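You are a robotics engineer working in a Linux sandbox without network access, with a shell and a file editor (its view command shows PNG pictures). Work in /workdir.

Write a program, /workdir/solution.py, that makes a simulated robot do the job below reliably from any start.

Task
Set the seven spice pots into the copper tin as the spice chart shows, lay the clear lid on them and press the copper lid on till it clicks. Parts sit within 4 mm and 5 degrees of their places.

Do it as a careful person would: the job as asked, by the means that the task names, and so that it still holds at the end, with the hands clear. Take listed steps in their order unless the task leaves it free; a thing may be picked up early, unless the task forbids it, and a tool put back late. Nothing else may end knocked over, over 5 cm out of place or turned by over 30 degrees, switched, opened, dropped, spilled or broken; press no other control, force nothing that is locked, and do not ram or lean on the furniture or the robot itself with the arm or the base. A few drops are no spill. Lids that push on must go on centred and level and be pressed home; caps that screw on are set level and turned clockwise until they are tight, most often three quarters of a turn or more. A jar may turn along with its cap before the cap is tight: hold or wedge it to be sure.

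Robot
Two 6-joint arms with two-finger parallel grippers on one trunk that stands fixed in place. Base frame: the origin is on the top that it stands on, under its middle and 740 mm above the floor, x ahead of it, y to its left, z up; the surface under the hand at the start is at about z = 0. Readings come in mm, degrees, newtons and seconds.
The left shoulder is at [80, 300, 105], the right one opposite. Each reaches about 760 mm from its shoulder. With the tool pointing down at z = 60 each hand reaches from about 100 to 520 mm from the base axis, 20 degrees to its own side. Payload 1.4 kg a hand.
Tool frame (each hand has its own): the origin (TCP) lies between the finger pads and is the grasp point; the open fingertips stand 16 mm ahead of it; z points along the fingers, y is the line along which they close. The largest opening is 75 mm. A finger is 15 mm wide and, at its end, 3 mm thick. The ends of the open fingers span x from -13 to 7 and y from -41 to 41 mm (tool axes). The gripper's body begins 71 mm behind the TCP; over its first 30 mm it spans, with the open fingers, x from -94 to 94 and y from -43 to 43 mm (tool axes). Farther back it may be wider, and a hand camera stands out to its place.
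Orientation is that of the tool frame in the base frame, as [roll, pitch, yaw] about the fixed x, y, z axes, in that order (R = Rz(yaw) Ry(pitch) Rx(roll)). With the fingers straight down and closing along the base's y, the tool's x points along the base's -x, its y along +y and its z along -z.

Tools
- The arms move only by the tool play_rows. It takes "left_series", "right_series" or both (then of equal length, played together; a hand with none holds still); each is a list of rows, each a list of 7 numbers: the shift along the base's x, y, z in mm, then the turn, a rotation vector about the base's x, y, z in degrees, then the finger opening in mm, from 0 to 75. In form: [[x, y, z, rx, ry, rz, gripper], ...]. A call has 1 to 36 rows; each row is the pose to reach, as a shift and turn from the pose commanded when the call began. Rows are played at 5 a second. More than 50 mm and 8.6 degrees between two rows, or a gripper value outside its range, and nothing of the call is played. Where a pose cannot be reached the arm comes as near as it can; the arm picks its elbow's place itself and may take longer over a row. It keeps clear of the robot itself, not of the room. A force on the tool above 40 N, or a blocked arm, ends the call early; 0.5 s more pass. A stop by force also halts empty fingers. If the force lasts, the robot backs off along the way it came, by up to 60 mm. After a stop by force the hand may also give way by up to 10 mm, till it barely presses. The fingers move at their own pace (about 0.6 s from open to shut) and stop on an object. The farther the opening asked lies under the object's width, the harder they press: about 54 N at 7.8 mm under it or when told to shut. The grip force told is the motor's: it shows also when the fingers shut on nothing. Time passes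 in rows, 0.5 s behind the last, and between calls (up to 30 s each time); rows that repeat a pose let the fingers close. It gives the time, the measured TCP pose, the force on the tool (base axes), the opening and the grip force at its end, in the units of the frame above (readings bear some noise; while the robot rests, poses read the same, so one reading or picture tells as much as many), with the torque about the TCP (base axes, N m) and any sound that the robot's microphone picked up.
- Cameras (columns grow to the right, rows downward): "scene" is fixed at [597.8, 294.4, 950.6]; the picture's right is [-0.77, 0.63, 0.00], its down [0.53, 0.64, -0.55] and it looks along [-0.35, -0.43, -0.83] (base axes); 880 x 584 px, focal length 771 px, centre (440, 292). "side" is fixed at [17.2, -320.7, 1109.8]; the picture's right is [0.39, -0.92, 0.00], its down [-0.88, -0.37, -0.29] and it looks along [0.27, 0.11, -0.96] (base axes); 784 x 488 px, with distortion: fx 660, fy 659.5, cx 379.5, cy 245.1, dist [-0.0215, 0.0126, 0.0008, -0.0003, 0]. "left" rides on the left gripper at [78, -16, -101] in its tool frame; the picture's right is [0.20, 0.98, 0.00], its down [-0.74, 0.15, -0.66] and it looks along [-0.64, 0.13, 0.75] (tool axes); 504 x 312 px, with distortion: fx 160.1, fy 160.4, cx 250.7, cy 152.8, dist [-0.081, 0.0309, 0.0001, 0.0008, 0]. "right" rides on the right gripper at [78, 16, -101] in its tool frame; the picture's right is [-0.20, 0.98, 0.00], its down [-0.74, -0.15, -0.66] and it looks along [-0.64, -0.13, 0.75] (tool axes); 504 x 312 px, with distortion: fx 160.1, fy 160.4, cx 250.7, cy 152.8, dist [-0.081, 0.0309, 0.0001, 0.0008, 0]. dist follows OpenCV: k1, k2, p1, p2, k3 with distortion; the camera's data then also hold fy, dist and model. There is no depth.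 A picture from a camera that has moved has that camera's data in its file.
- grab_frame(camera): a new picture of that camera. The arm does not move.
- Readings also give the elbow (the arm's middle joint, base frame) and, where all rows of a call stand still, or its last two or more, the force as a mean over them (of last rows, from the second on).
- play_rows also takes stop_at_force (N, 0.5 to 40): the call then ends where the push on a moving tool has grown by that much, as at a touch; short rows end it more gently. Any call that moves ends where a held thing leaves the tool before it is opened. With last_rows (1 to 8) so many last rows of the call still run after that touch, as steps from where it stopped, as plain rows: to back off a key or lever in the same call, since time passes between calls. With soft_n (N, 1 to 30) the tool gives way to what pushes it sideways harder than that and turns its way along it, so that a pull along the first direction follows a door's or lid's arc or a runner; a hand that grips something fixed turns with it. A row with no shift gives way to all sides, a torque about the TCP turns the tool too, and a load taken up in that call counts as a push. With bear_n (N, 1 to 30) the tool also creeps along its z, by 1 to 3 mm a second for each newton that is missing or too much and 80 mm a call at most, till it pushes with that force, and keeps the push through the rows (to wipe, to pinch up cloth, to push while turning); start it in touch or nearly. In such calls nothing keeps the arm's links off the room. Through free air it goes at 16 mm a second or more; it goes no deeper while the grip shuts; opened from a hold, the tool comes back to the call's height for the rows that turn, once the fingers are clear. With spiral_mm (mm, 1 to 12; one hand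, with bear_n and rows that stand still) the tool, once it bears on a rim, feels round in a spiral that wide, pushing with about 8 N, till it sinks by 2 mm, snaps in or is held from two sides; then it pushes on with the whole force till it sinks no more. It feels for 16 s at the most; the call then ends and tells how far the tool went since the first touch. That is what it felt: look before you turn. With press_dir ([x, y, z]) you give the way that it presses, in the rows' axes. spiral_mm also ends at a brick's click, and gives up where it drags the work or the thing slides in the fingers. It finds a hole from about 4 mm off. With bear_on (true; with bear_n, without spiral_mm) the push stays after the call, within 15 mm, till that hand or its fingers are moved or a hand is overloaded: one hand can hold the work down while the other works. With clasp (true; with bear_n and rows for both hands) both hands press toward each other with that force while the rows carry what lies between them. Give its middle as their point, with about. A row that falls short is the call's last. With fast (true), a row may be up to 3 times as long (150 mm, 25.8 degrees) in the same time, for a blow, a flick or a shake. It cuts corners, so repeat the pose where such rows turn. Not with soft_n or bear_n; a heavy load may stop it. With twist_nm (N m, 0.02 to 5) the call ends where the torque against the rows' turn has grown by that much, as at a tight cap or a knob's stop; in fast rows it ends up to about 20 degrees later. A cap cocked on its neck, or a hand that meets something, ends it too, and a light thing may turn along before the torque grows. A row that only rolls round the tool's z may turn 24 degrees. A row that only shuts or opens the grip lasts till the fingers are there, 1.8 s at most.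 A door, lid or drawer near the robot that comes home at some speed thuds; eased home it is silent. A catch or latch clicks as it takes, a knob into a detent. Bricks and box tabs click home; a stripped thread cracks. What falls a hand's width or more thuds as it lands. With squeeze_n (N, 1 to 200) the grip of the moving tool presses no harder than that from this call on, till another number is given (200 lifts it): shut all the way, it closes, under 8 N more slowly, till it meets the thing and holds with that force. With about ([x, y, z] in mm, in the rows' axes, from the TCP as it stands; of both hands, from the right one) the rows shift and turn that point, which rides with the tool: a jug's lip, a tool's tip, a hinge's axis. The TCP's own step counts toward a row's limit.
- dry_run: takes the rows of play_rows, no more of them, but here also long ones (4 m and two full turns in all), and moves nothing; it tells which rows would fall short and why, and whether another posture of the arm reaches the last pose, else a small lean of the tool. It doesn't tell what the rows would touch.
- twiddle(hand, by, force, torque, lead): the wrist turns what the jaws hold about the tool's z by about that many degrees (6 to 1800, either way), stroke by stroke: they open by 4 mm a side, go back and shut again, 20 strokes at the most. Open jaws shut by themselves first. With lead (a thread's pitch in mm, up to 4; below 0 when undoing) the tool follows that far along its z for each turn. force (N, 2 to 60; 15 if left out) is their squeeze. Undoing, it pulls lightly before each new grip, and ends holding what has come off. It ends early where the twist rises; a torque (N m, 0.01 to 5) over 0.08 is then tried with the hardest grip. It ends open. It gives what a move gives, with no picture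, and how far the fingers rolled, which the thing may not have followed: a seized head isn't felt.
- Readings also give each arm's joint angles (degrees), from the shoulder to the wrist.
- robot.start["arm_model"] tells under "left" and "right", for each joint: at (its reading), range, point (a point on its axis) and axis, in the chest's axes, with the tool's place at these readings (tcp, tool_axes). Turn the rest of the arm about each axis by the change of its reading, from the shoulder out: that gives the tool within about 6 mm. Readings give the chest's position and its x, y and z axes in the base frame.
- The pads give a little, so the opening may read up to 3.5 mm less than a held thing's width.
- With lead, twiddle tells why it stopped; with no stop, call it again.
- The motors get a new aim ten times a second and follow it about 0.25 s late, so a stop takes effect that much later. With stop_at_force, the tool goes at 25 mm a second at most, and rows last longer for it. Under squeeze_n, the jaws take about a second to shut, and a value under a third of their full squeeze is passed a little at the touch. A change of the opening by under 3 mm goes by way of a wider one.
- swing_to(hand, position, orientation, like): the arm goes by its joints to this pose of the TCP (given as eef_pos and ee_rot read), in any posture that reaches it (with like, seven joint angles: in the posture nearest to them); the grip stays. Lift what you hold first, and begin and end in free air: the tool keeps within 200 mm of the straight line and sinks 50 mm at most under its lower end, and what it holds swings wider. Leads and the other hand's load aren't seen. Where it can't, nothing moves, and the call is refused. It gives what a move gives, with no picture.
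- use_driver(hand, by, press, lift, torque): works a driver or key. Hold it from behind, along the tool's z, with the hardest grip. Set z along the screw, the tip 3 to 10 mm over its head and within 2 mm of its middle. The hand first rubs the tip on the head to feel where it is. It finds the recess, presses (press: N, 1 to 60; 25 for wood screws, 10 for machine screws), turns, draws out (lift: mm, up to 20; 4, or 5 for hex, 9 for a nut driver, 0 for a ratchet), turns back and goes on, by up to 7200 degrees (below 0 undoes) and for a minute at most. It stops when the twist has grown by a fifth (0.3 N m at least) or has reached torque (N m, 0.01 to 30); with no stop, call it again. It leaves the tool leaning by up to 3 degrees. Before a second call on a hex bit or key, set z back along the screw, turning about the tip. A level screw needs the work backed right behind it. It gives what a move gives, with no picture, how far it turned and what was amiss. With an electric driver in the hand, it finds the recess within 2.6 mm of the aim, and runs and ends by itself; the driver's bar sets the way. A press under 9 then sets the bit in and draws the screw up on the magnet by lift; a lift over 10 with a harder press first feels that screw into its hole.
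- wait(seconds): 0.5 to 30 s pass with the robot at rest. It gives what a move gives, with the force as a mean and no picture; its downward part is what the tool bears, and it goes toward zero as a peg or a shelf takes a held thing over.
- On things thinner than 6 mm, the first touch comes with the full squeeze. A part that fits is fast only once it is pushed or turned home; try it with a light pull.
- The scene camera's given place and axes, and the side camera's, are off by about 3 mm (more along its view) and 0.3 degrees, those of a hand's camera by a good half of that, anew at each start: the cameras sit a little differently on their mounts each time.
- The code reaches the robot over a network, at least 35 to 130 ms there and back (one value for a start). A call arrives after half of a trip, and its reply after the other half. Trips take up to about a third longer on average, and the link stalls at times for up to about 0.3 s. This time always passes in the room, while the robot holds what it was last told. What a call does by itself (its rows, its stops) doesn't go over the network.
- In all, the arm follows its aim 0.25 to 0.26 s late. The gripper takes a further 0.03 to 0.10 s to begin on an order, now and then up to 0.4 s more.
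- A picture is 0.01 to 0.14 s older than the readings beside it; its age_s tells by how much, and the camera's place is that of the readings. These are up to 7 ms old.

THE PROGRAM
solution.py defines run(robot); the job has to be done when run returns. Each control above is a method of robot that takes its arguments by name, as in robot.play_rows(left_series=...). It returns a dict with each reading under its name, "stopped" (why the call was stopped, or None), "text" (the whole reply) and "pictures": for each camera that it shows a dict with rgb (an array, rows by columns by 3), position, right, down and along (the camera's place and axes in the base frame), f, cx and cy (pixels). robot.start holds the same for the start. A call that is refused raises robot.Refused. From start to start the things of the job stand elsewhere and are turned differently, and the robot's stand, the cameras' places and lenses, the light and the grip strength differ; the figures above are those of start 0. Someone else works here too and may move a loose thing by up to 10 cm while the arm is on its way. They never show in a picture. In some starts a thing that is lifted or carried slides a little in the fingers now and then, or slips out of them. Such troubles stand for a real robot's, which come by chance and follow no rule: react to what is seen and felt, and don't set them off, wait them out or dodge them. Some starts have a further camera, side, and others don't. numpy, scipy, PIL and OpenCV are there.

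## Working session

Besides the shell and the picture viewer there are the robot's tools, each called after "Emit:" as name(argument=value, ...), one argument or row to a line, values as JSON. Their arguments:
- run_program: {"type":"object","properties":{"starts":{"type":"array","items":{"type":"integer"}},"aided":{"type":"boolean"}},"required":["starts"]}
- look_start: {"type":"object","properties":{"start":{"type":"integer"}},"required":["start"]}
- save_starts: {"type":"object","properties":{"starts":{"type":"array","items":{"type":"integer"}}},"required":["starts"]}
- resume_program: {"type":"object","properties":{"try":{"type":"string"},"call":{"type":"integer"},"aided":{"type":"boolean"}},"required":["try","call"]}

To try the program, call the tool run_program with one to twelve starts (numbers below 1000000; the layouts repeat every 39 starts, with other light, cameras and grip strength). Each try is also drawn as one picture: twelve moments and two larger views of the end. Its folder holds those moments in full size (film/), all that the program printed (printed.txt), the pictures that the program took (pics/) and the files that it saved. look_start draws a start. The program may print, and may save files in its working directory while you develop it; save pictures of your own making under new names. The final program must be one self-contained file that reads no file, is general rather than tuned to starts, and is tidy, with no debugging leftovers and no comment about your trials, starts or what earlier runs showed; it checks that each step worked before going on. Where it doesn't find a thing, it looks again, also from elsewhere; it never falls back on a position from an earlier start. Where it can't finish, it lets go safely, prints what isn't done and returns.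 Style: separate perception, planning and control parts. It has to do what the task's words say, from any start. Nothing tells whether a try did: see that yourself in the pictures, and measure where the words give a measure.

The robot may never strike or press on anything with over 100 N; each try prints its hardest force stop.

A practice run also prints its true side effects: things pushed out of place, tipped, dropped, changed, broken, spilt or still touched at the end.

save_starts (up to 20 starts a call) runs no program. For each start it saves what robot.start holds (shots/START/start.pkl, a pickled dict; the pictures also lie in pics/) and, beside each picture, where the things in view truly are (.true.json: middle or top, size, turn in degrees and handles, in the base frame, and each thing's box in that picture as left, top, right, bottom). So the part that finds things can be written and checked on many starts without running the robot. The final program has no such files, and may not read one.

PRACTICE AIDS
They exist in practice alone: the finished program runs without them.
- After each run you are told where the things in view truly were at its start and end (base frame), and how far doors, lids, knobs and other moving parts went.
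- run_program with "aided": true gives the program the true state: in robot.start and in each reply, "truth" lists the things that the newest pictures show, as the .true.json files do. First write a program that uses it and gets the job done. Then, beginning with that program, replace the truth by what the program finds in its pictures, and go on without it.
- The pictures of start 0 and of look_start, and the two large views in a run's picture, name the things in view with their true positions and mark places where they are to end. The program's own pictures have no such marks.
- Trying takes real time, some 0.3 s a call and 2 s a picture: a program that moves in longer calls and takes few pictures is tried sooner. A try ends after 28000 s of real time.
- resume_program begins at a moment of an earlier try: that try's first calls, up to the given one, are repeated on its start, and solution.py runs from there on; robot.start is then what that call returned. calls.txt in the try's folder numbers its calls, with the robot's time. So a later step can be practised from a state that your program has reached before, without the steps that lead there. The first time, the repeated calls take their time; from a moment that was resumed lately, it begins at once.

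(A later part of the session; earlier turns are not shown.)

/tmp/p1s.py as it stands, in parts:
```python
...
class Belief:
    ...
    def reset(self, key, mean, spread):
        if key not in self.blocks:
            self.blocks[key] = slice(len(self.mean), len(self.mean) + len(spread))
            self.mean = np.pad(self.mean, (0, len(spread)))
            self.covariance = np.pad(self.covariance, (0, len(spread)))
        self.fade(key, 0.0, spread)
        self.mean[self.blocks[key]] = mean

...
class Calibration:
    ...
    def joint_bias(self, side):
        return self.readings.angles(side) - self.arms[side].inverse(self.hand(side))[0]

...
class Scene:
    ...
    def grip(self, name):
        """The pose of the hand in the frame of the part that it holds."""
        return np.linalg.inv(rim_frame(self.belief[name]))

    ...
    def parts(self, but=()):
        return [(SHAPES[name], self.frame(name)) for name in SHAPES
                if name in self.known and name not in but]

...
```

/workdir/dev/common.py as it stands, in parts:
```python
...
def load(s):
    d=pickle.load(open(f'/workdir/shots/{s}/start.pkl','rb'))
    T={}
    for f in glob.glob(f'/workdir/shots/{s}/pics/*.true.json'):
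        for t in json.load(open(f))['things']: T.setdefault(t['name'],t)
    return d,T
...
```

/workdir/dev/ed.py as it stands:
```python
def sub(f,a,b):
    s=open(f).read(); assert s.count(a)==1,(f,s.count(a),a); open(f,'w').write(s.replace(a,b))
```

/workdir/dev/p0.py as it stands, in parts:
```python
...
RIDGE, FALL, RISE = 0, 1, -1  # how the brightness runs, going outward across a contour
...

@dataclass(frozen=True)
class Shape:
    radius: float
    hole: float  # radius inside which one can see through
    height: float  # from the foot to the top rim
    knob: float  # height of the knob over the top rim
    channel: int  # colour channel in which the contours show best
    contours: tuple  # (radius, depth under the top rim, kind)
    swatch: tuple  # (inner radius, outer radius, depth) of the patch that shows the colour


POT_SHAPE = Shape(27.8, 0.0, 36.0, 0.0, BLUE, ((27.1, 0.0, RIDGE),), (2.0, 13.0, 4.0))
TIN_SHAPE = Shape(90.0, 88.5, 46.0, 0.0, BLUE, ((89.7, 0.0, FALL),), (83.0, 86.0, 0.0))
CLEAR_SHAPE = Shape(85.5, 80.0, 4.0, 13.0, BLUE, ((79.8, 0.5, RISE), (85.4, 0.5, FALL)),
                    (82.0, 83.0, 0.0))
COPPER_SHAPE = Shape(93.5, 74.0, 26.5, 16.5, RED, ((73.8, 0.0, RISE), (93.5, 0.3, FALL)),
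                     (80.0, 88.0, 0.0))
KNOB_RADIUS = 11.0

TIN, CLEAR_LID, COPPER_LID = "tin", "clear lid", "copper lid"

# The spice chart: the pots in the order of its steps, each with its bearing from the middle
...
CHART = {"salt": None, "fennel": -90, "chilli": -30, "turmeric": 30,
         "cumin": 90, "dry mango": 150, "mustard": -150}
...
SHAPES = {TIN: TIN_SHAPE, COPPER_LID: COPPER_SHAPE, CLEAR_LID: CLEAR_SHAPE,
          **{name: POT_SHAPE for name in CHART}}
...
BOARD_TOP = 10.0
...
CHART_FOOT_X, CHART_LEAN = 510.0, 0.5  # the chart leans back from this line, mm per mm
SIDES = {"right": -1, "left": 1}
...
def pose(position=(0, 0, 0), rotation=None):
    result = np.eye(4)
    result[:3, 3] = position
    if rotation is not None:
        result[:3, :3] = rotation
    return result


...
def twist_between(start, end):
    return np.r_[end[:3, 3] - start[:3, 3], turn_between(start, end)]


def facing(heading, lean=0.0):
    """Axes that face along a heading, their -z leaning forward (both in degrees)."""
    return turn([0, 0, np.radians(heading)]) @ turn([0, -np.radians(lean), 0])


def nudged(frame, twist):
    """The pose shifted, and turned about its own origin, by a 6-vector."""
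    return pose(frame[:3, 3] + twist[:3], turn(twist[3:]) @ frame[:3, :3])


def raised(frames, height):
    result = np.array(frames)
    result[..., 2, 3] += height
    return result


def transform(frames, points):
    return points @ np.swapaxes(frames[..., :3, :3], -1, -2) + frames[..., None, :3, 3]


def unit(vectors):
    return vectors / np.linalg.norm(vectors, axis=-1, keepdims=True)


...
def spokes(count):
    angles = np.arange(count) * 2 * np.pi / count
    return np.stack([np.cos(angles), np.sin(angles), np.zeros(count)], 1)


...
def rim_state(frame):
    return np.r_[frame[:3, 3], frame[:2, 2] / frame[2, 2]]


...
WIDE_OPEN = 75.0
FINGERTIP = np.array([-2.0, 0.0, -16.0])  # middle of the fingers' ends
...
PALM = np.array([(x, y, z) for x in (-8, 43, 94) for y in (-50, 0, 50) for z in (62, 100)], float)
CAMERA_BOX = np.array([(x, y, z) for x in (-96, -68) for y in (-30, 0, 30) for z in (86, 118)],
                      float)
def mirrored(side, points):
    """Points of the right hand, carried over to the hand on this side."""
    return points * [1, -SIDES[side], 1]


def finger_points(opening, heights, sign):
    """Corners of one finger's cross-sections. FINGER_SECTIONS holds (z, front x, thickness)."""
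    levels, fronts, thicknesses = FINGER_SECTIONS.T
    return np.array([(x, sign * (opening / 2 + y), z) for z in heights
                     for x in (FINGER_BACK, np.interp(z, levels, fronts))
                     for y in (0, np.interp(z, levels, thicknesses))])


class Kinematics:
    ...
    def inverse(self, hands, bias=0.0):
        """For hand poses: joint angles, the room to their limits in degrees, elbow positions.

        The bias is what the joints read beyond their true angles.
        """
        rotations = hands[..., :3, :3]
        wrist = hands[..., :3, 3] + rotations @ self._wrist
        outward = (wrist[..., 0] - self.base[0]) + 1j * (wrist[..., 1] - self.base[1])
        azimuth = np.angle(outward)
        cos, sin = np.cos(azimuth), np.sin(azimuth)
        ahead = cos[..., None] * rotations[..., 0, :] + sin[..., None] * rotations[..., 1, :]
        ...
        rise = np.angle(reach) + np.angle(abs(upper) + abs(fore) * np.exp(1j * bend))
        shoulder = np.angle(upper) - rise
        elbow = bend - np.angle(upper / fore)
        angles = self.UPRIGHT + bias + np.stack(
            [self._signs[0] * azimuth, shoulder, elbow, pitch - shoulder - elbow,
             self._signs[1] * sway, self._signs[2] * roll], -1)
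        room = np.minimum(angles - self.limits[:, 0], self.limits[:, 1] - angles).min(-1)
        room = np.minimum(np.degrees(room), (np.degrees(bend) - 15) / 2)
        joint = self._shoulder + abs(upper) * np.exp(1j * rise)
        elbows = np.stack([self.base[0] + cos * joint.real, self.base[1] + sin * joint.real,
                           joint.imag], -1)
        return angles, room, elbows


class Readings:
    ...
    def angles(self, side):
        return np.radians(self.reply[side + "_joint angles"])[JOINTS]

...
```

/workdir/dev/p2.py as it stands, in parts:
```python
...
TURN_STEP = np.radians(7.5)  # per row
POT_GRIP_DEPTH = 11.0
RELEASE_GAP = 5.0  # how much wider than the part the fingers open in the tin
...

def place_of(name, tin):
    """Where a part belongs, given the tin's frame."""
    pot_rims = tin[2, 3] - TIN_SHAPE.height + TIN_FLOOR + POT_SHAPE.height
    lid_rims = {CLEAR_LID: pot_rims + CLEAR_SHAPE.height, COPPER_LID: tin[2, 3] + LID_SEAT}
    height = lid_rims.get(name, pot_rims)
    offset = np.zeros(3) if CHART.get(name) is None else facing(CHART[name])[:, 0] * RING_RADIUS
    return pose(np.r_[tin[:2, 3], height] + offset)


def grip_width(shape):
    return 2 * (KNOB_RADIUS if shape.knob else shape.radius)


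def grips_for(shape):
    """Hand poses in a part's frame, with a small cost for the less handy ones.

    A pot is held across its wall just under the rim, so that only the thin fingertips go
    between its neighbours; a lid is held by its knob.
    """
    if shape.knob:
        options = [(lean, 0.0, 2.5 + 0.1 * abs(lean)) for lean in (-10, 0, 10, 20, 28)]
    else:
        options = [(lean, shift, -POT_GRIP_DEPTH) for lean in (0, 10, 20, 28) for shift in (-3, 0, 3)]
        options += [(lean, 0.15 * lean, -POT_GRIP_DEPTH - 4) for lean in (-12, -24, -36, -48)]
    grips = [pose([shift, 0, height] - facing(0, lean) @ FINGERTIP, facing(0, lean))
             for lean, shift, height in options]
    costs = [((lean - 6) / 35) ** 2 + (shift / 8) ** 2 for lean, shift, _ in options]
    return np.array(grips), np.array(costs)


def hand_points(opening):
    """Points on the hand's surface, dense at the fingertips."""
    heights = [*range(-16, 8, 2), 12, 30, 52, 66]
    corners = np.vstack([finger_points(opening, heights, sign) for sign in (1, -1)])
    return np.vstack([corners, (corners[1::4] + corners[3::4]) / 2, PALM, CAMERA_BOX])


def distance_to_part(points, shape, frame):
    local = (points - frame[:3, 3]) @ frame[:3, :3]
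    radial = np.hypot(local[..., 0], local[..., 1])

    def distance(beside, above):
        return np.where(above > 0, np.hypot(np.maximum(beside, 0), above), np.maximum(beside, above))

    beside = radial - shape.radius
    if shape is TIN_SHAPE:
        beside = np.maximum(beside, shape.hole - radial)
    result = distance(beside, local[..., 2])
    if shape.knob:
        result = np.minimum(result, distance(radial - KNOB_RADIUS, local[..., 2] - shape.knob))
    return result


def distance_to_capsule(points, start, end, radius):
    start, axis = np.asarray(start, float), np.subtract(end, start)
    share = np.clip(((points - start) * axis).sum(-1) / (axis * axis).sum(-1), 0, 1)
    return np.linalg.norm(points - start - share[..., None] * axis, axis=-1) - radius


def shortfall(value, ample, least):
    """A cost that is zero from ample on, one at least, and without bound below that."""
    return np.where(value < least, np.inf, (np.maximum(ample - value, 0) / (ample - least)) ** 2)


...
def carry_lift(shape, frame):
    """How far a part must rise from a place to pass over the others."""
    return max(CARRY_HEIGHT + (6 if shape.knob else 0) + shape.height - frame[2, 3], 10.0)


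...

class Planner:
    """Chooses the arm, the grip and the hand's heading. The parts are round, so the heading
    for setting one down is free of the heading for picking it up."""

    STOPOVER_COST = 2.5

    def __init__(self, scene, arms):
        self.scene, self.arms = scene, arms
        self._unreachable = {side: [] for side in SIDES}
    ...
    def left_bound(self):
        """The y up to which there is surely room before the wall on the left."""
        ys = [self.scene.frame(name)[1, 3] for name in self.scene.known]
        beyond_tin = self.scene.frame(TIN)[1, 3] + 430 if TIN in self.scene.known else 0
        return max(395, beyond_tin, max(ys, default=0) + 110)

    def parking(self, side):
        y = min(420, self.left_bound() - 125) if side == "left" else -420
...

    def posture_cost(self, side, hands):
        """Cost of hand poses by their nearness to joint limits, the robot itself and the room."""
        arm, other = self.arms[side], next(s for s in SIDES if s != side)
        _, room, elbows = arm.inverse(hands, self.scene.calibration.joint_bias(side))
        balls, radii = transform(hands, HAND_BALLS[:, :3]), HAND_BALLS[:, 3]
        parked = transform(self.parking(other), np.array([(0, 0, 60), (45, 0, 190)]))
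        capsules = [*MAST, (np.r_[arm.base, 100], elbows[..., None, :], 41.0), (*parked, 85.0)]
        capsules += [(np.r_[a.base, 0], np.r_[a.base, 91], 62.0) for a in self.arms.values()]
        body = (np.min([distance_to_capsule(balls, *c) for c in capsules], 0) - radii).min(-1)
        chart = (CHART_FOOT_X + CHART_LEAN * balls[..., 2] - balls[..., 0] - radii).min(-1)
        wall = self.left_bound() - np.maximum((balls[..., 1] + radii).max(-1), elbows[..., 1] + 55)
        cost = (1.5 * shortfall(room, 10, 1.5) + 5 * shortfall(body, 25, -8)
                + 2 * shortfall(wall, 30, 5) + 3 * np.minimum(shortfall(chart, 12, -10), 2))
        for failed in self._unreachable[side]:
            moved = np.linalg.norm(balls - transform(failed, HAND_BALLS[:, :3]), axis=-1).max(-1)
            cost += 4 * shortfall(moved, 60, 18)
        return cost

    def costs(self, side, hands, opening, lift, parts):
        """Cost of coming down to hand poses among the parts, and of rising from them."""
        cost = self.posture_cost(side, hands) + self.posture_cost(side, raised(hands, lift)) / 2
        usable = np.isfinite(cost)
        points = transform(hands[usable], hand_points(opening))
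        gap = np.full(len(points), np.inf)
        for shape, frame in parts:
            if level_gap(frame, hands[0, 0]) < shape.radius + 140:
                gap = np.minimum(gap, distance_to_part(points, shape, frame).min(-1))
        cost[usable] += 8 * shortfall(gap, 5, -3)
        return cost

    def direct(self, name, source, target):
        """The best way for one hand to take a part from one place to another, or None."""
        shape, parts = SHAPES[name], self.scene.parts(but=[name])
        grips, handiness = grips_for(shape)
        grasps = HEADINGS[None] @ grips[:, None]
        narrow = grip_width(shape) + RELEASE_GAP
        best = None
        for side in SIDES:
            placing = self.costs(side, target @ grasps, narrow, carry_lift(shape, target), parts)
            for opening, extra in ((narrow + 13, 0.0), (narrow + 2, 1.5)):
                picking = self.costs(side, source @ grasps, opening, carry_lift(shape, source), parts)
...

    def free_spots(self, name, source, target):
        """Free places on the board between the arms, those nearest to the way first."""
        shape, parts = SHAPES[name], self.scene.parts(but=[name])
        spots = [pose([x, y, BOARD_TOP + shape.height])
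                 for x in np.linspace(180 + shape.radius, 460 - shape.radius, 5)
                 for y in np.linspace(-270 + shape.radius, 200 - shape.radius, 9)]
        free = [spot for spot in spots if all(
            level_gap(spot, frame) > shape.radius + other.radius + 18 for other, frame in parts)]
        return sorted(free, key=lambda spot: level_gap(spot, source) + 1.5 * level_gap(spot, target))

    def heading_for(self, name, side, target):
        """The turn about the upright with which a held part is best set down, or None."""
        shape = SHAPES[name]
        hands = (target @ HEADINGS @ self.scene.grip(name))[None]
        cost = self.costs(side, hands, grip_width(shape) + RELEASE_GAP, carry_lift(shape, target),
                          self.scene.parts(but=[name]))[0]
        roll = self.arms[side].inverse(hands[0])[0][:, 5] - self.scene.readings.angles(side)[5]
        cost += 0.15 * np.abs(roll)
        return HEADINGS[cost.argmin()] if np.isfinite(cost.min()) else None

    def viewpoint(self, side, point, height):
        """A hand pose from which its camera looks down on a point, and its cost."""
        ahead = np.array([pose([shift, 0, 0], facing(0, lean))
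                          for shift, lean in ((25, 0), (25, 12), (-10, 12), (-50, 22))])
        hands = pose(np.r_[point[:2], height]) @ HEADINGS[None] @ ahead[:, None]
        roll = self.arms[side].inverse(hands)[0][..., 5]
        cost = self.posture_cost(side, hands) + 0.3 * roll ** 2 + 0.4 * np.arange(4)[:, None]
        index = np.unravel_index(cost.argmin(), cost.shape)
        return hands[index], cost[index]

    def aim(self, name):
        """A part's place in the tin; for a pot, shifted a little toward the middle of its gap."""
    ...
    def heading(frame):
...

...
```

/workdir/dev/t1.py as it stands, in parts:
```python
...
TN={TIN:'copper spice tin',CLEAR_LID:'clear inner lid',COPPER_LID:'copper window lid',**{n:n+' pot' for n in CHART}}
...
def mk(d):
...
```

```bash
cd /workdir/dev; python3 - <<'EOF'
from ed import sub
sub('p0.py','((27.1, 0.0, RIDGE),)','((26.95, 0.0, RIDGE),)')
sub('p0.py','((89.7, 0.0, FALL),)','((90.0, 0.0, FALL),)')
sub('p0.py','''"""For hand poses: joint angles, the room to their limits in degrees, elbow positions.
''','''"""For hand poses: joint angles, degrees of room to their limits, shoulders and elbows.
''')
sub('p0.py','''        joint = self._shoulder + abs(upper) * np.exp(1j * rise)
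        elbows = np.stack([self.base[0] + cos * joint.real, self.base[1] + sin * joint.real,
                           joint.imag], -1)
        return angles, room, elbows
''','''        ends = self._shoulder + np.multiply.outer([0, abs(upper)], np.exp(1j * rise))
        shoulders, elbows = np.stack(
            [self.base[0] + cos * ends.real, self.base[1] + sin * ends.real, ends.imag], -1)
        return angles, room, shoulders, elbows
''')
s=open('p2.py').read()
def cut(a,b,new):
    global s
    i=s.index(a); j=s.index(b,i); s=s[:i]+new+s[j:]
cut('POT_GRIP_DEPTH = 11','def place_of','''POT_GRIP_DEPTH = 9.0  # of the fingertips under a pot's rim
PUSH_DEPTH = 6.0
PICKING_GAPS = {20.0: 0.0, 13.0: 0.6, 7.0: 2.0}  # opening beyond a part's width: its cost
RELEASE_GAP = 13.5  # how much wider than a part the fingers spring when they let go of it
LID_SEAT = 18.0  # height of the shut lid's top rim over the tin's
HEADINGS = np.array([pose(rotation=facing(heading)) for heading in range(-180, 180, 6)])

# The right hand and its wrist as balls (x, y, z, radius); the mast as capsules (end, end, radius).
HAND_BALLS = np.array([(4, 54, 58, 25), (4, -54, 58, 25), (57, 35, 54, 40), (57, -35, 54, 40),
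                       (-3, 41, 3, 16), (-3, -41, 3, 16), (-89, 11, 116, 23), (-87, 38, 115, 17),
                       (45, 0, 190, 45)], float)
MAST = (((0, 0, -5), (0, 0, 10), 48.0), ((0, 0, 0), (0, 0, 120), 28.0),
        ((0, 0, 130), (-160, 0, 560), 20.0))


''')
cut("        options = [(lean, shift, -POT_GRIP","    grips = [pose","""        options = [(lean, shift, -POT_GRIP_DEPTH)
                   for lean in (0, 10, 20, 28) for shift in (-4, -2, 0, 2, 3)]
        options += [(lean, 0.15 * lean, -POT_GRIP_DEPTH - 3) for lean in (-12, -24, -36, -48)]
""")
cut("def hand_points","def distance_to_part",'''def stances_for(shape):
    """Ways to set a part on the board, with their costs: level or, a pot, edge first."""
    tips = np.array([0] if shape.knob else [0, 8, 16])
    edge = np.array([-shape.radius, 0, -shape.height])
    return np.array([pose(edge - facing(0, tip) @ edge, facing(0, tip)) for tip in tips]), tips / 8


def hand_points(opening):
    """Points on the hand's surface, dense at the fingertips."""
    heights = [*range(-16, 8, 2), 12, 30, 52, 66]
    corners = np.vstack([finger_points(opening, heights, sign) for sign in (1, -1)])
    return np.vstack([corners, (corners[1::4] + corners[3::4]) / 2, PALM, CAMERA_BOX])


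''')
s=s.replace("shape.height - frame[2, 3], 10.0)","shape.height - frame[2, 3], 30.0)")
cut("@dataclass\nclass Plan","class Planner",'''@dataclass
class Pick:
    """How to pick a part up. The hand's poses are in the frame of the part as it stands."""
    side: str
    opening: float
    hover: np.ndarray
    grasp: np.ndarray
    cost: float
    stopover: np.ndarray  # where to set the part down for a new grip, or None


@dataclass
class Push:
    """How to push a pot with the shut fingertips. The hand's poses are relative to its rim."""
    side: str
    direction: np.ndarray
    start: np.ndarray
    touch: np.ndarray


''')
cut("    def posture_cost","    def free_spots",'''    def posture_cost(self, side, hands):
        """Cost of hand poses by their nearness to joint limits, the robot itself and the room."""
        arm, other = self.arms[side], next(s for s in SIDES if s != side)
        _, room, shoulders, elbows = arm.inverse(hands, self.scene.calibration.joint_bias(side))
        centres, radii = mirrored(side, HAND_BALLS[:, :3]), HAND_BALLS[:, 3]
        balls = transform(hands, centres)
        hubs = (np.r_[arm.base, 87] + shoulders[..., None, :]) / 2
        parked = transform(self.parking(other), np.array([(0, 0, 60), (45, 0, 190)]))
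        capsules = [*MAST, (hubs * [1, 1, 0], hubs, 47.0),
                    (shoulders[..., None, :], elbows[..., None, :], 27.0),
                    (np.r_[self.arms[other].base, 0], np.r_[self.arms[other].base, 96], 57.0),
                    (*parked, 85.0)]
        body = (np.min([distance_to_capsule(balls, *c) for c in capsules], 0) - radii).min(-1)
        chart = (CHART_FOOT_X + CHART_LEAN * balls[..., 2] - balls[..., 0] - radii).min(-1)
        wall = self.left_bound() - np.maximum((balls[..., 1] + radii).max(-1), elbows[..., 1] + 55)
        cost = (1.5 * shortfall(room, 10, 1.5) + 5 * shortfall(body, 20, -4)
                + 2 * shortfall(wall, 30, 5) + 3 * np.minimum(shortfall(chart, 12, -10), 2))
        for failed in self._unreachable[side]:
            moved = np.linalg.norm(balls - transform(failed, centres), axis=-1).max(-1)
            cost += 4 * shortfall(moved, 60, 18)
        return cost

    def clearance(self, hands, points, but=()):
        """For each hand pose, the least distance from points that ride with it to the parts."""
        points = transform(hands, points)
        gap = np.full(hands.shape[:-2], np.inf)
        for shape, frame in self.scene.parts(but):
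            near = np.linalg.norm(hands[..., :2, 3] - frame[:2, 3], axis=-1) < shape.radius + 130
            gap[near] = np.minimum(gap[near], distance_to_part(points[near], shape, frame).min(-1))
        return gap

    def descent_cost(self, name, side, frame, grasps):
        """Cost of the arm's postures at a part and over it, and of coming near the board."""
        hands, lift = frame @ grasps, carry_lift(SHAPES[name], frame)
        lowest = transform(hands, PALM)[..., 2].min(-1)
        return (self.posture_cost(side, hands) + 4 * shortfall(lowest - BOARD_TOP, 25, -25)
                + np.minimum(self.posture_cost(side, raised(hands, lift)) / 2, 3))

    def picking_cost(self, name, side, frame, grasps):
        """Cost of taking a part with these grasps, for each of the picking gaps."""
        descent = self.descent_cost(name, side, frame, grasps)
        usable = np.isfinite(descent) & (transform(frame @ grasps, PALM)[..., 2].min(-1) > BOARD_TOP)
        costs = np.full((len(PICKING_GAPS), *descent.shape), np.inf)
        for cost, (margin, extra) in zip(costs, PICKING_GAPS.items()):
            points = hand_points(grip_width(SHAPES[name]) + margin)
            gap = self.clearance(frame @ grasps[usable], points, but=[name])
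            cost[usable] = descent[usable] + extra + 8 * shortfall(gap, 6, 0)
        return costs

    def placing_cost(self, name, side, frame, grasps):
        """Cost of setting a part down with these grasps, and of letting go of it there."""
        cost = self.descent_cost(name, side, frame, grasps)
        usable = np.isfinite(cost)
        holding, releasing = (
            self.clearance(frame @ grasps[usable], hand_points(opening), but=[name])
            for opening in grip_width(SHAPES[name]) + np.array([0, RELEASE_GAP]))
        cost[usable] += 4 * shortfall(holding, 5, 0.5) + 14 * shortfall(releasing, 3.5, -4)
        return cost

    def pick(self, name):
        """How to pick a part up for its place, or for a stopover on the way there; or None."""
        source, target = self.scene.frame(name), self.aim(name)
        grips, handiness = grips_for(SHAPES[name])
        grasps = HEADINGS[None] @ grips[:, None]

        # Both give tables by side, picking gap, grip and heading.
        def picking(frame):
            costs = np.array([self.picking_cost(name, side, frame, grasps) for side in SIDES])
            return costs + handiness[:, None]

        def placing(frame):
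            costs = np.array([self.placing_cost(name, side, frame, grasps) for side in SIDES])
            return costs.min(-1)[:, None, :, None]

        take, put = picking(source), placing(target)
        total, stopover = take + put, None
        for spot in self.free_spots(name, source, target)[:10]:
            if total.min() > take.min() + put.min() + self.STOPOVER_COST + 0.5:
                detour = take + placing(spot) + self.STOPOVER_COST + (picking(spot) + put).min()
                if detour.min() < total.min():
                    total, stopover = detour, spot
        if np.isinf(total.min()):
            return None
        index = np.unravel_index(total.argmin(), total.shape)
        side, margin, grasp = list(SIDES)[index[0]], list(PICKING_GAPS)[index[1]], grasps[index[2:]]
        hover = np.linalg.inv(source) @ self.hover(name, side, grasp)
        opening = min(grip_width(SHAPES[name]) + margin, WIDE_OPEN)
        return Pick(side, opening, hover, grasp, total.min(), stopover)

    def hover(self, name, side, grasp):
        """Where the hand comes from and lifts a part to: straight up, unless the arm is in its
        own way there."""
        shape, frame = SHAPES[name], self.scene.frame(name)
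        hand, lift = frame @ grasp, carry_lift(shape, frame)
        outward = unit(hand[:2, 3] - self.arms[side].base)
        twists = np.array([np.r_[shift * outward, lift, 0, 0, np.radians(swivel)]
                           for shift in range(-40, 81, 20) for swivel in range(-50, 51, 25)])
        paths = np.array([[nudged(hand, twist * share) for share in np.linspace(0.125, 1, 8)]
                          for twist in twists])
        foot = transform(np.linalg.inv(grasp), spokes(24) * shape.radius - [0, 0, shape.height])
        gap = self.clearance(paths, np.vstack([hand_points(WIDE_OPEN), foot]), but=[name])
        cost = (np.minimum(self.posture_cost(side, paths), 30) + np.maximum(5 - gap, 0) ** 2).mean(1)
        cost += np.linalg.norm(twists[:, :2], axis=1) / 40 + 1.5 * np.abs(twists[:, 5])
        return paths[cost.argmin(), -1]

    def push(self, name):
        """How to push a pot that stands beside its place home, or None."""
        centre = self.scene.frame(name)[:3, 3]
        error = (place_of(name, self.scene.frame(TIN))[:3, 3] - centre) * [1, 1, 0]
        points = hand_points(0)
        turned = np.vstack([HEADINGS @ pose(rotation=facing(0, lean)) for lean in (5, 20)])
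        turned = raised(turned, -PUSH_DEPTH - turned[:, 2, :3] @ FINGERTIP)
        tips = transform(turned, points)
        best, least = None, np.inf
        for direction in (facing(angle) @ unit(error) for angle in range(-45, 46, 9)):
            weights = np.exp(np.where(tips[..., 2] < 1, 2 * tips @ direction, -np.inf))
            foremost = (weights[..., None] * tips).sum(1) / weights.sum(1)[:, None]
            touches = turned.copy()
            touches[:, :2, 3] = -(POT_SHAPE.radius * direction + foremost)[:, :2]
            starts = pose(-2.5 * direction) @ touches
            hands = pose(centre) @ starts
            fit = (8 * shortfall(self.clearance(hands, points, but=[name]), 4, 0.8)
                   + np.cross(error, direction)[2] ** 2)
            for side in SIDES:
                cost = fit + self.descent_cost(name, side, pose(centre), starts)
                if cost.min() < least:
                    index, least = cost.argmin(), cost.min()
                    best = Push(side, direction, starts[index], touches[index])
        return best

''')
cut("    def heading_for","    def viewpoint",'''    def stance_for(self, name, side, target, on_board):
        """The turn with which a held part is best set down at a target, or None."""
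        tips, extra = stances_for(SHAPES[name]) if on_board else (np.eye(4)[None], np.zeros(1))
        stances = HEADINGS[None] @ tips[:, None]
        grasps = stances @ self.scene.grip(name)
        roll = self.arms[side].inverse(target @ grasps)[0][..., 5]
        cost = (self.placing_cost(name, side, target, grasps) + extra[:, None]
                + 0.15 * np.abs(roll - self.scene.readings.angles(side)[5]))
        return stances.reshape(-1, 4, 4)[cost.argmin()] if np.isfinite(cost.min()) else None

''')
open('p2.py','w').write(s)
EOF
cat > t3.py <<'EOF'
from t1 import *
exec(open('p2.py').read())
def truth_scene(s):
    d,T=load(s); sc,rd=mk(d)
    for n in SHAPES:
        t=T[TN[n]]; sh=SHAPES[n]; a=np.radians(t['tilt']); ax=np.array([-np.sin(a),0,np.cos(a)])
        sc.belief.reset(n,np.r_[t['centre']-ax*(sh.knob-sh.height)/2,ax[:2]/ax[2]],np.ones(5)); sc.known.add(n)
    return sc,Planner(sc,sc.calibration.arms)
if __name__=='__main__':
  for s in eval(sys.argv[1]):
    sc,pl=truth_scene(s); o=f'{s}:'; t=time.time()
    for n in [*CHART,CLEAR_LID,COPPER_LID]:
        tg=place_of(n,sc.frame(TIN))
        for k in range(3):
            p=pl.pick(n)
            if p is None: o+=f' {n[:3]} NONE'; break
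            tw=twist_between(sc.frame(n)@p.grasp,sc.frame(n)@p.hover); sh=np.linalg.norm(tw[:2])
            path=np.array([nudged(sc.frame(n)@p.grasp,tw*x) for x in np.linspace(0,1,9)])
            x=f' {n[:3]} {p.side[0]}{np.degrees(np.arcsin(p.grasp[2,0])):.0f}/{p.cost:.1f}'
            if sh>1 or abs(tw[5])>.01: x+=f'[h{sh:.0f},{np.degrees(tw[5]):.0f}]'
            if np.isinf(pl.posture_cost(p.side,path).max()): x+='!!'
            if p.stopover is None:
                g=HEADINGS@p.grasp; c=pl.placing_cost(n,p.side,tg,g); h=tg@g[c.argmin()][None]
                gs=[pl.clearance(h,hand_points(w),but=[n])[0] for w in (55.6,69.1)]
                if n in CHART and gs[1]<2: x+=f'(g{gs[0]:.1f},{gs[1]:.1f})'
                if p.cost>2 or '(' in x or '[' in x or '!' in x or k: o+=x
                break
            o+=x+'>>'; sc.belief.reset(n,rim_state(p.stopover),np.ones(5))
        sc.belief.reset(n,rim_state(tg),np.ones(5))
    print(o,round(time.time()-t),flush=True)
EOF
export OMP_NUM_THREADS=1; (timeout 500 python3 t3.py "range(0,39,2)" > o1.txt 2>&1 &  timeout 500 python3 t3.py "range(1,39,2)" > o2.txt 2>&1; wait); cat o1.txt o2.txt | sort -n
```

```text
0: mus r10/18.2(g0.5,-2.9) 3
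1: mus r28/1.6(g4.8,1.9) 3
2: mus r10/5.8>> mus l0/3.2(g2.4,0.9) 4
3: mus r-48/15.4[h60,50]>> mus r28/1.3(g4.8,1.9) 9
4: mus r-24/5.0>> mus r28/1.3(g4.8,1.9) 8
5: mus r10/3.8>> mus r28/1.3(g4.8,1.9) 8
6: mus r-12/11.2>> mus r10/8.1(g1.6,-1.2) 5
7: mus r28/1.3(g4.8,1.9) 5
8: mus r28/1.3(g4.8,1.9) 4
9: mus r28/1.3(g4.8,1.9) 4
10: mus r28/1.3(g4.8,1.9) 4
11: mus r-12/10.2[h40,0]>> mus r28/1.3(g4.8,1.9) 8
12: mus r28/1.3(g4.8,1.9) 4
13: mus r28/1.3(g4.8,1.9) 4
14: mus l28/1.6(g4.8,1.9) 4
15: fen l-12/2.2 mus r28/1.3(g4.8,1.9) 4
16: mus r28/1.3(g4.8,1.9) 4
17: mus r28/1.3(g4.8,1.9) 4
18: mus r28/1.3(g4.8,1.9) 4
19: mus r10/8.1(g1.6,-1.2) 3
20: mus r28/1.3(g4.8,1.9) 3
21: mus r10/8.1(g1.6,-1.2) 3
22: mus r28/1.3(g4.8,1.9) 4
23: cum r0/4.2 mus r10/9.2(g1.6,-1.2) 3
24: mus r28/1.3(g4.8,1.9) 3
25: mus r28/1.3(g4.8,1.9) 3
26: mus r28/1.3(g4.8,1.9) 4
27: tur l10/2.9>> tur r28/0.4 mus r28/1.3(g4.8,1.9) 3
28: mus r28/1.3(g4.8,1.9) 3
29: mus r28/1.3(g4.8,1.9) 3
30: mus r28/1.3(g4.8,1.9) 4
31: mus r28/1.7(g4.8,1.9) 3
32: tur l-24/3.7>> tur l10/0.1 mus r28/1.3(g4.8,1.9) 5
33: mus r-12/4.1>> mus r28/1.3(g4.8,1.9) 8
34: mus l28/3.0(g4.8,1.9) 3
35: mus r28/1.3(g4.8,1.9) 3
36: mus l28/1.3(g4.8,1.9) 3
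37: mus NONE 2
38: mus r28/1.3(g4.8,1.9) 4
```

```bash
cd /workdir/dev; cat > t11.py <<'EOF'
from t3 import *
for s in (0,37,6,19,21,23,2,34):
    sc,pl=truth_scene(s)
    for n in list(CHART)[:-1]: sc.belief.reset(n,rim_state(place_of(n,sc.frame(TIN))),np.ones(5))
    tg=place_of('mustard',sc.frame(TIN)); print(s,sc.frame(TIN)[:2,3],'mus',sc.frame('mustard')[:2,3],'lb',round(pl.left_bound()))
    H=np.array([pose(rotation=facing(h)) for h in range(-180,180,3)])
    opt=[(l,x,-d) for l in (-10,0,10,20,28,36) for x in (-6,-4,-2,0,3) for d in (9,)]
    G=np.array([pose([x,0,h]-facing(0,l)@FINGERTIP,facing(0,l)) for l,x,h in opt]); g=H[None]@G[:,None]
    a,b=[pl.clearance(tg@g,hand_points(w),but=['mustard']) for w in (55.6,69.1)]
    if s==0:
        for i,o in enumerate(opt):
            pk=[j for j in range(120) if b[i,j]>=b[i,j-1] and b[i,j]>=b[i,(j+1)%120] and b[i,j]>-3.5 and a[i,j]>0]
            print(o,[(-180+3*j,round(float(a[i,j]),1),round(float(b[i,j]),1)) for j in pk])
    for side in SIDES:
        c=pl.descent_cost('mustard',side,tg,g); t=c+4*shortfall(a,5,-1)+14*shortfall(b,3.5,-5)
        i,j=np.unravel_index(t.argmin(),t.shape); print('   ',side,opt[i],-180+3*j,round(c[i,j],1),round(a[i,j],1),round(b[i,j],1),'| outward',[ (np.degrees(pl.arms[side].inverse(tg@g[k,10])[0]).round().tolist(),round(float(c[k,10]),1)) for k in (9,24)] if side=='left' else '')
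EOF
OMP_NUM_THREADS=1 timeout 300 python3 t11.py
```

```text
0 [ 240. -192.] mus [ 139. -428.] lb 395
(-10, -6, -9) []
(-10, -4, -9) []
(-10, -2, -9) [(-150, 0.7, -1.9)]
(-10, 0, -9) []
(-10, 3, -9) []
(0, -6, -9) [(30, 1.0, -1.0)]
(0, -4, -9) [(30, 0.0, -2.3)]
(0, -2, -9) [(-150, 1.1, -2.5)]
(0, 0, -9) [(-150, 2.7, -0.9)]
(0, 3, -9) [(-150, 1.6, 0.2)]
(10, -6, -9) [(30, 2.9, 0.6)]
(10, -4, -9) [(30, 1.6, -1.2)]
(10, -2, -9) [(30, 1.0, -1.6)]
(10, 0, -9) [(-150, 1.2, -2.0)]
(10, 3, -9) [(-150, 3.5, 0.1)]
(20, -6, -9) [(30, 5.1, 1.9)]
(20, -4, -9) [(-99, 0.0, -2.6), (30, 3.7, 0.3), (159, 0.0, -2.6)]
(20, -2, -9) [(30, 2.1, -0.7)]
(20, 0, -9) [(-150, 0.1, -3.1), (30, 0.7, -2.2)]
(20, 3, -9) [(-150, 1.7, -1.2)]
(28, -6, -9) [(30, 3.2, 0.6)]
(28, -4, -9) [(30, 4.8, 1.9)]
(28, -2, -9) [(30, 3.4, 0.2)]
(28, 0, -9) [(30, 2.1, -1.2)]
(28, 3, -9) [(-150, 0.6, -2.1), (30, 0.1, -3.4)]
(36, -6, -9) []
(36, -4, -9) [(30, 2.2, -0.1)]
(36, -2, -9) [(30, 4.1, 1.1)]
(36, 0, -9) [(30, 3.2, -0.5)]
(36, 3, -9) [(30, 0.9, -2.8)]
    right (0, -6, -9) 30 1.3 1.0 -1.0 | outward 
    left (28, 0, -9) -93 0.2 -0.7 -2.5 | outward [([81.0, 70.0, 14.0, 96.0, 90.0, -69.0], inf), ([72.0, 69.0, 14.0, 91.0, 63.0, -77.0], inf)]
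37 [ 221. -201.] mus [ 165. -378.] lb 395
    right (0, 0, -9) 87 0.1 -1.0 -3.0 | outward 
    left (36, 3, -9) -90 1.6 -0.6 -2.8 | outward [([83.0, 70.0, 14.0, 96.0, 90.0, -67.0], inf), ([74.0, 69.0, 14.0, 90.0, 63.0, -74.0], inf)]
6 [ 290. -200.] mus [ 143.5 -391. ] lb 395
    right (10, -6, -9) 30 0.0 2.9 0.6 | outward 
    left (36, 3, -9) -90 0.0 -0.6 -2.8 | outward [([76.0, 71.0, 14.0, 96.0, 90.0, -74.0], inf), ([67.0, 70.0, 14.0, 93.0, 62.0, -82.0], inf)]
19 [ 290. -200.] mus [ 290. -340.] lb 395
    right (10, -6, -9) 30 0.0 2.9 0.6 | outward 
    left (36, 3, -9) -90 0.0 -0.6 -2.8 | outward [([76.0, 71.0, 14.0, 95.0, 90.0, -74.0], inf), ([67.0, 70.0, 14.0, 93.0, 62.0, -82.0], inf)]
21 [ 290. -200.] mus [ 132. -168.] lb 395
    right (10, -6, -9) 30 0.0 2.9 0.6 | outward 
    left (36, 3, -9) -90 0.0 -0.6 -2.8 | outward [([76.0, 71.0, 14.0, 95.0, 90.0, -74.0], inf), ([67.0, 70.0, 14.0, 93.0, 62.0, -82.0], inf)]
23 [ 290. -200.] mus [ 135.6 -403. ] lb 395
    right (10, -6, -9) 30 0.0 2.9 0.6 | outward 
    left (36, 3, -9) -90 0.0 -0.6 -2.8 | outward [([76.0, 71.0, 14.0, 96.0, 90.0, -74.0], inf), ([67.0, 70.0, 14.0, 93.0, 62.0, -82.0], inf)]
2 [213.  81.] mus [ 409. -135.] lb 511
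    right (10, -6, -9) 30 0.1 2.9 0.6 | outward 
    left (20, -6, -9) 30 1.0 5.1 1.9 | outward [([78.0, 4.0, 116.0, 60.0, 90.0, -72.0], 0.0), ([59.0, 1.0, 119.0, 61.0, 62.0, -92.0], 0.0)]
34 [290.   0.] mus [ 130. -211.] lb 471
    right (20, -6, -9) 30 0.0 5.1 1.9 | outward 
    left (20, -6, -9) 30 0.1 5.1 1.9 | outward [([69.0, 25.0, 90.0, 65.0, 90.0, -81.0], 0.0), ([55.0, 25.0, 89.0, 68.0, 62.0, -96.0], 0.1)]
```

```bash
cd /workdir; python3 - <<'EOF'
import glob,re,numpy as np
np.set_printoptions(precision=1,suppress=True,linewidth=200)
for d in sorted(glob.glob('runs/01[0-4]_*')):
    try: L=open(d+'/log.txt').read().split('\n')
    except: continue
    out=[];cur=[]
    for l in L:
        if l.startswith('PLAN'):
            nm=l.split()[1][:3]+re.search(r'lean (\S+)',l)[1] if 'lean' in l else ''; cur=[]
        m=re.search(r'held \[(.*?)\]',l)
        if m: cur.append(np.array(m[1].split(),float))
        if l.startswith('LETGO') and cur:
            dlt=cur[-1]-cur[0]
            out.append(f'{nm}:{cur[0][0]:.0f},{cur[0][2]:.0f}'+(f'>{cur[-1][0]:.0f},{cur[-1][2]:.0f},t{dlt[3]:.0f}' if abs(dlt[[0,2]]).max()>1.5 else ''))
        if 'slipped' in l: out.append(nm+':SLIP')
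    print(d[5:],' '.join(out))
EOF
```

```text
011_start12 sal20:2,-5 sal10:0,-5 sal10:-1,-6 sal10:1,-5 fen10:SLIP fen10:1,-4 chi28:6,-7 tur10:-2,-3 tur10:3,-6 tur28:3,-7 cum28:5,-7 dry10:0,-4>1,-6,t0
012_start10 sal10:0,-5
012_start13 sal10:-1,-6>2,-8,t2 fen10:-0,-6 chi28:6,-8 tur10:-1,-6 cum20:2,-4 dry10:-4,-4>-4,-7,t0 mus28:6,-7 cle10:-3,-19 cop10:SLIP cop10:SLIP cop10:-3,-19
012_start5 sal10:SLIP sal10:0,-4>-0,-2,t-5 fen10:-1,-4 chi28:3,-6 tur28:6,-6 cum10:-1,-3 dry0:-2,-7
013_start5 
014_start0 sal10:-1,-4 fen10:-1,-4 chi28:6,-7 tur20:2,-6>1,-6,t1 cum10:-3,-2 dry10:-3,-6 mus10:0,-4>1,-6,t-0 mus28:-2,-8
014_start10 sal10:1,-5 fen10:0,-5 chi20:2,-4 tur10:SLIP tur10:-0,-4 cum0:-4,-5 dry0:-5,-6 mus28:6,-7 dry28:6,-6 tur10:-2,-4 chi10:-1,-4 cle10:-2,-18 cop10:-2,-22
014_start23 sal10:0,-5 fen10:-1,-4 chi28:2,-6 tur28:4,-6 cum-36:-6,-1 cum10:1,-3 dry10:-0,-4 mus0:-2,-5 mus10:3,-5 fen10:3,-6 dry10:3,-7 chi10:-2,-7 chi10:-3,-5>-1,-4,t-4 cle-10:-2,-19 cop10:-3,-20
014_start29 sal10:0,-4 fen10:-2,-5 chi28:2,-6 tur0:-1,-4 cum0:-3,-4 dry10:-1,-4>0,-7,t1 mus28:5,-7 cle10:-2,-18 cop20:-4,-19
014_start3 sal-12:-4,0 fen10:-0,-5 chi28:6,-6 tur28:6,-7 cum20:2,-5 dry0:-1,-4
014_start5 sal10:SLIP sal10:SLIP fen10:0,-4 chi28:SLIP chi28:4,-8 tur28:5,-10 cum10:0,-3 dry10:-0,-6 mus-12:SLIP mus28:6,-6>2,-6,t-3 fen10:4,-7 dry28:6,-7 chi10:-3,-5 dry20:4,-7>2,-4,t3 dry28:6,-8>4,-7,t-2 dry28:6,-7 cle20:-3,-20 cop10:-2,-20
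```

```bash
cd /workdir/dev; python3 - <<'EOF'
from ed import sub
s=open('p2.py').read()
def cut(a,b,new):
    global s
    i=s.index(a); j=s.index(b,i); s=s[:i]+new+s[j:]
cut("def stances_for","def hand_points",'''def stances_for(shape, in_tin):
    """Ways to let a part go, by stance and heading, and the stances' costs.

    Where the hand lacks room, a pot may meet the board edge first, or be let go just over the
    floor of the tin.
    """
    edge = np.array([-shape.radius, 0, -shape.height])
    if shape.knob:
        options = [(pose(), 0.0)]
    elif in_tin:
        options = [(pose([0, 0, height]), height ** 2 / 9) for height in (0, 2, 4, 6)]
    else:
        options = [(pose(edge - facing(0, tip) @ edge, facing(0, tip)), tip / 8)
                   for tip in (0, 8, 16)]
    stances, costs = map(np.array, zip(*options))
    return HEADINGS[None] @ stances[:, None], costs[:, None]


''')
cut("    def descent_cost","    def picking_cost",'''    def descent_cost(self, name, side, frame, grasps):
        """Cost of the arm's postures at a part and over it, and of a palm near the board."""
        hands, lift = frame @ grasps, carry_lift(SHAPES[name], frame)
        palm = transform(hands, PALM)[..., 2].min(-1) - BOARD_TOP
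        return (self.posture_cost(side, hands) + 4 * shortfall(palm, 25, 0)
                + np.minimum(self.posture_cost(side, raised(hands, lift)) / 2, 3))

''')
s=s.replace(" & (transform(frame @ grasps, PALM)[..., 2].min(-1) > BOARD_TOP)","")
cut("        def placing(frame):","        total, stopover = take + put",'''        def placing(frame, in_tin=False):
            stances, extra = stances_for(SHAPES[name], in_tin)
            costs = [self.placing_cost(name, side, frame, stances @ grips[:, None, None]) + extra
                     for side in SIDES]
            return np.min(costs, (2, 3))[:, None, :, None]

        take, put = picking(source), placing(target, in_tin=True)
''')
cut("    def stance_for","    def viewpoint",'''    def stance_for(self, name, side, target, in_tin):
        """How a held part is best let go at a target, or None."""
        stances, extra = stances_for(SHAPES[name], in_tin)
        grasps = stances @ self.scene.grip(name)
        roll = self.arms[side].inverse(target @ grasps)[0][..., 5]
        cost = (self.placing_cost(name, side, target, grasps) + extra
                + 0.15 * np.abs(roll - self.scene.readings.angles(side)[5]))
        return stances.reshape(-1, 4, 4)[cost.argmin()] if np.isfinite(cost.min()) else None

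''')
s=s.replace("(shift / 8) ** 2","(shift / 6) ** 2")
open('p2.py','w').write(s)
sub('t3.py',"g=HEADINGS@p.grasp; c=pl.placing_cost(n,p.side,tg,g); h=tg@g[c.argmin()][None]","st,ex=stances_for(SHAPES[n],True); g=st@p.grasp; c=pl.placing_cost(n,p.side,tg,g)+ex; h=tg@g.reshape(-1,4,4)[c.argmin()][None]; x+=f's{transform(np.linalg.inv(pose(rotation=facing(np.degrees(np.arctan2(p.grasp[1,0],p.grasp[0,0])))))@p.grasp,FINGERTIP[None])[0,0]:.0f}'+(f'(^{2*(c.argmin()//60)})' if c.argmin()>=60 else '')")
EOF
export OMP_NUM_THREADS=1; (timeout 500 python3 t3.py "[0,2,3,6,8,14]" > o1.txt 2>&1 &  timeout 500 python3 t3.py "[37,19,23,11,34]" > o2.txt 2>&1; wait); cat o1.txt o2.txt | sort -n
```

```text
0: mus r0/7.3s-4(^6)(g3.3,1.0) 4
2: mus r10/4.8s-4(^4)(g3.7,0.5) 5
3: mus r-48/16.5[h60,50]>> mus r28/1.5s-4(g4.8,1.9) 14
6: mus r-12/7.9>> mus r10/4.8s-4(^4)(g3.7,0.5) 9
8: mus r28/1.5s-4(g4.8,1.9) 8
11: mus r-12/10.4[h40,0]>> mus r28/1.5s-4(g4.8,1.9) 20
14: mus l28/1.8s-4(g4.8,1.9) 8
19: mus r10/4.8s-4(^4)(g3.7,0.5) 5
23: cum r0/4.2s0 mus r10/5.9s-4(^4)(g3.7,0.5) 5
34: mus l28/3.2s-4(g4.8,1.9) 9
37: mus r0/10.9s-4(^6)(g3.3,1.0) 4
```

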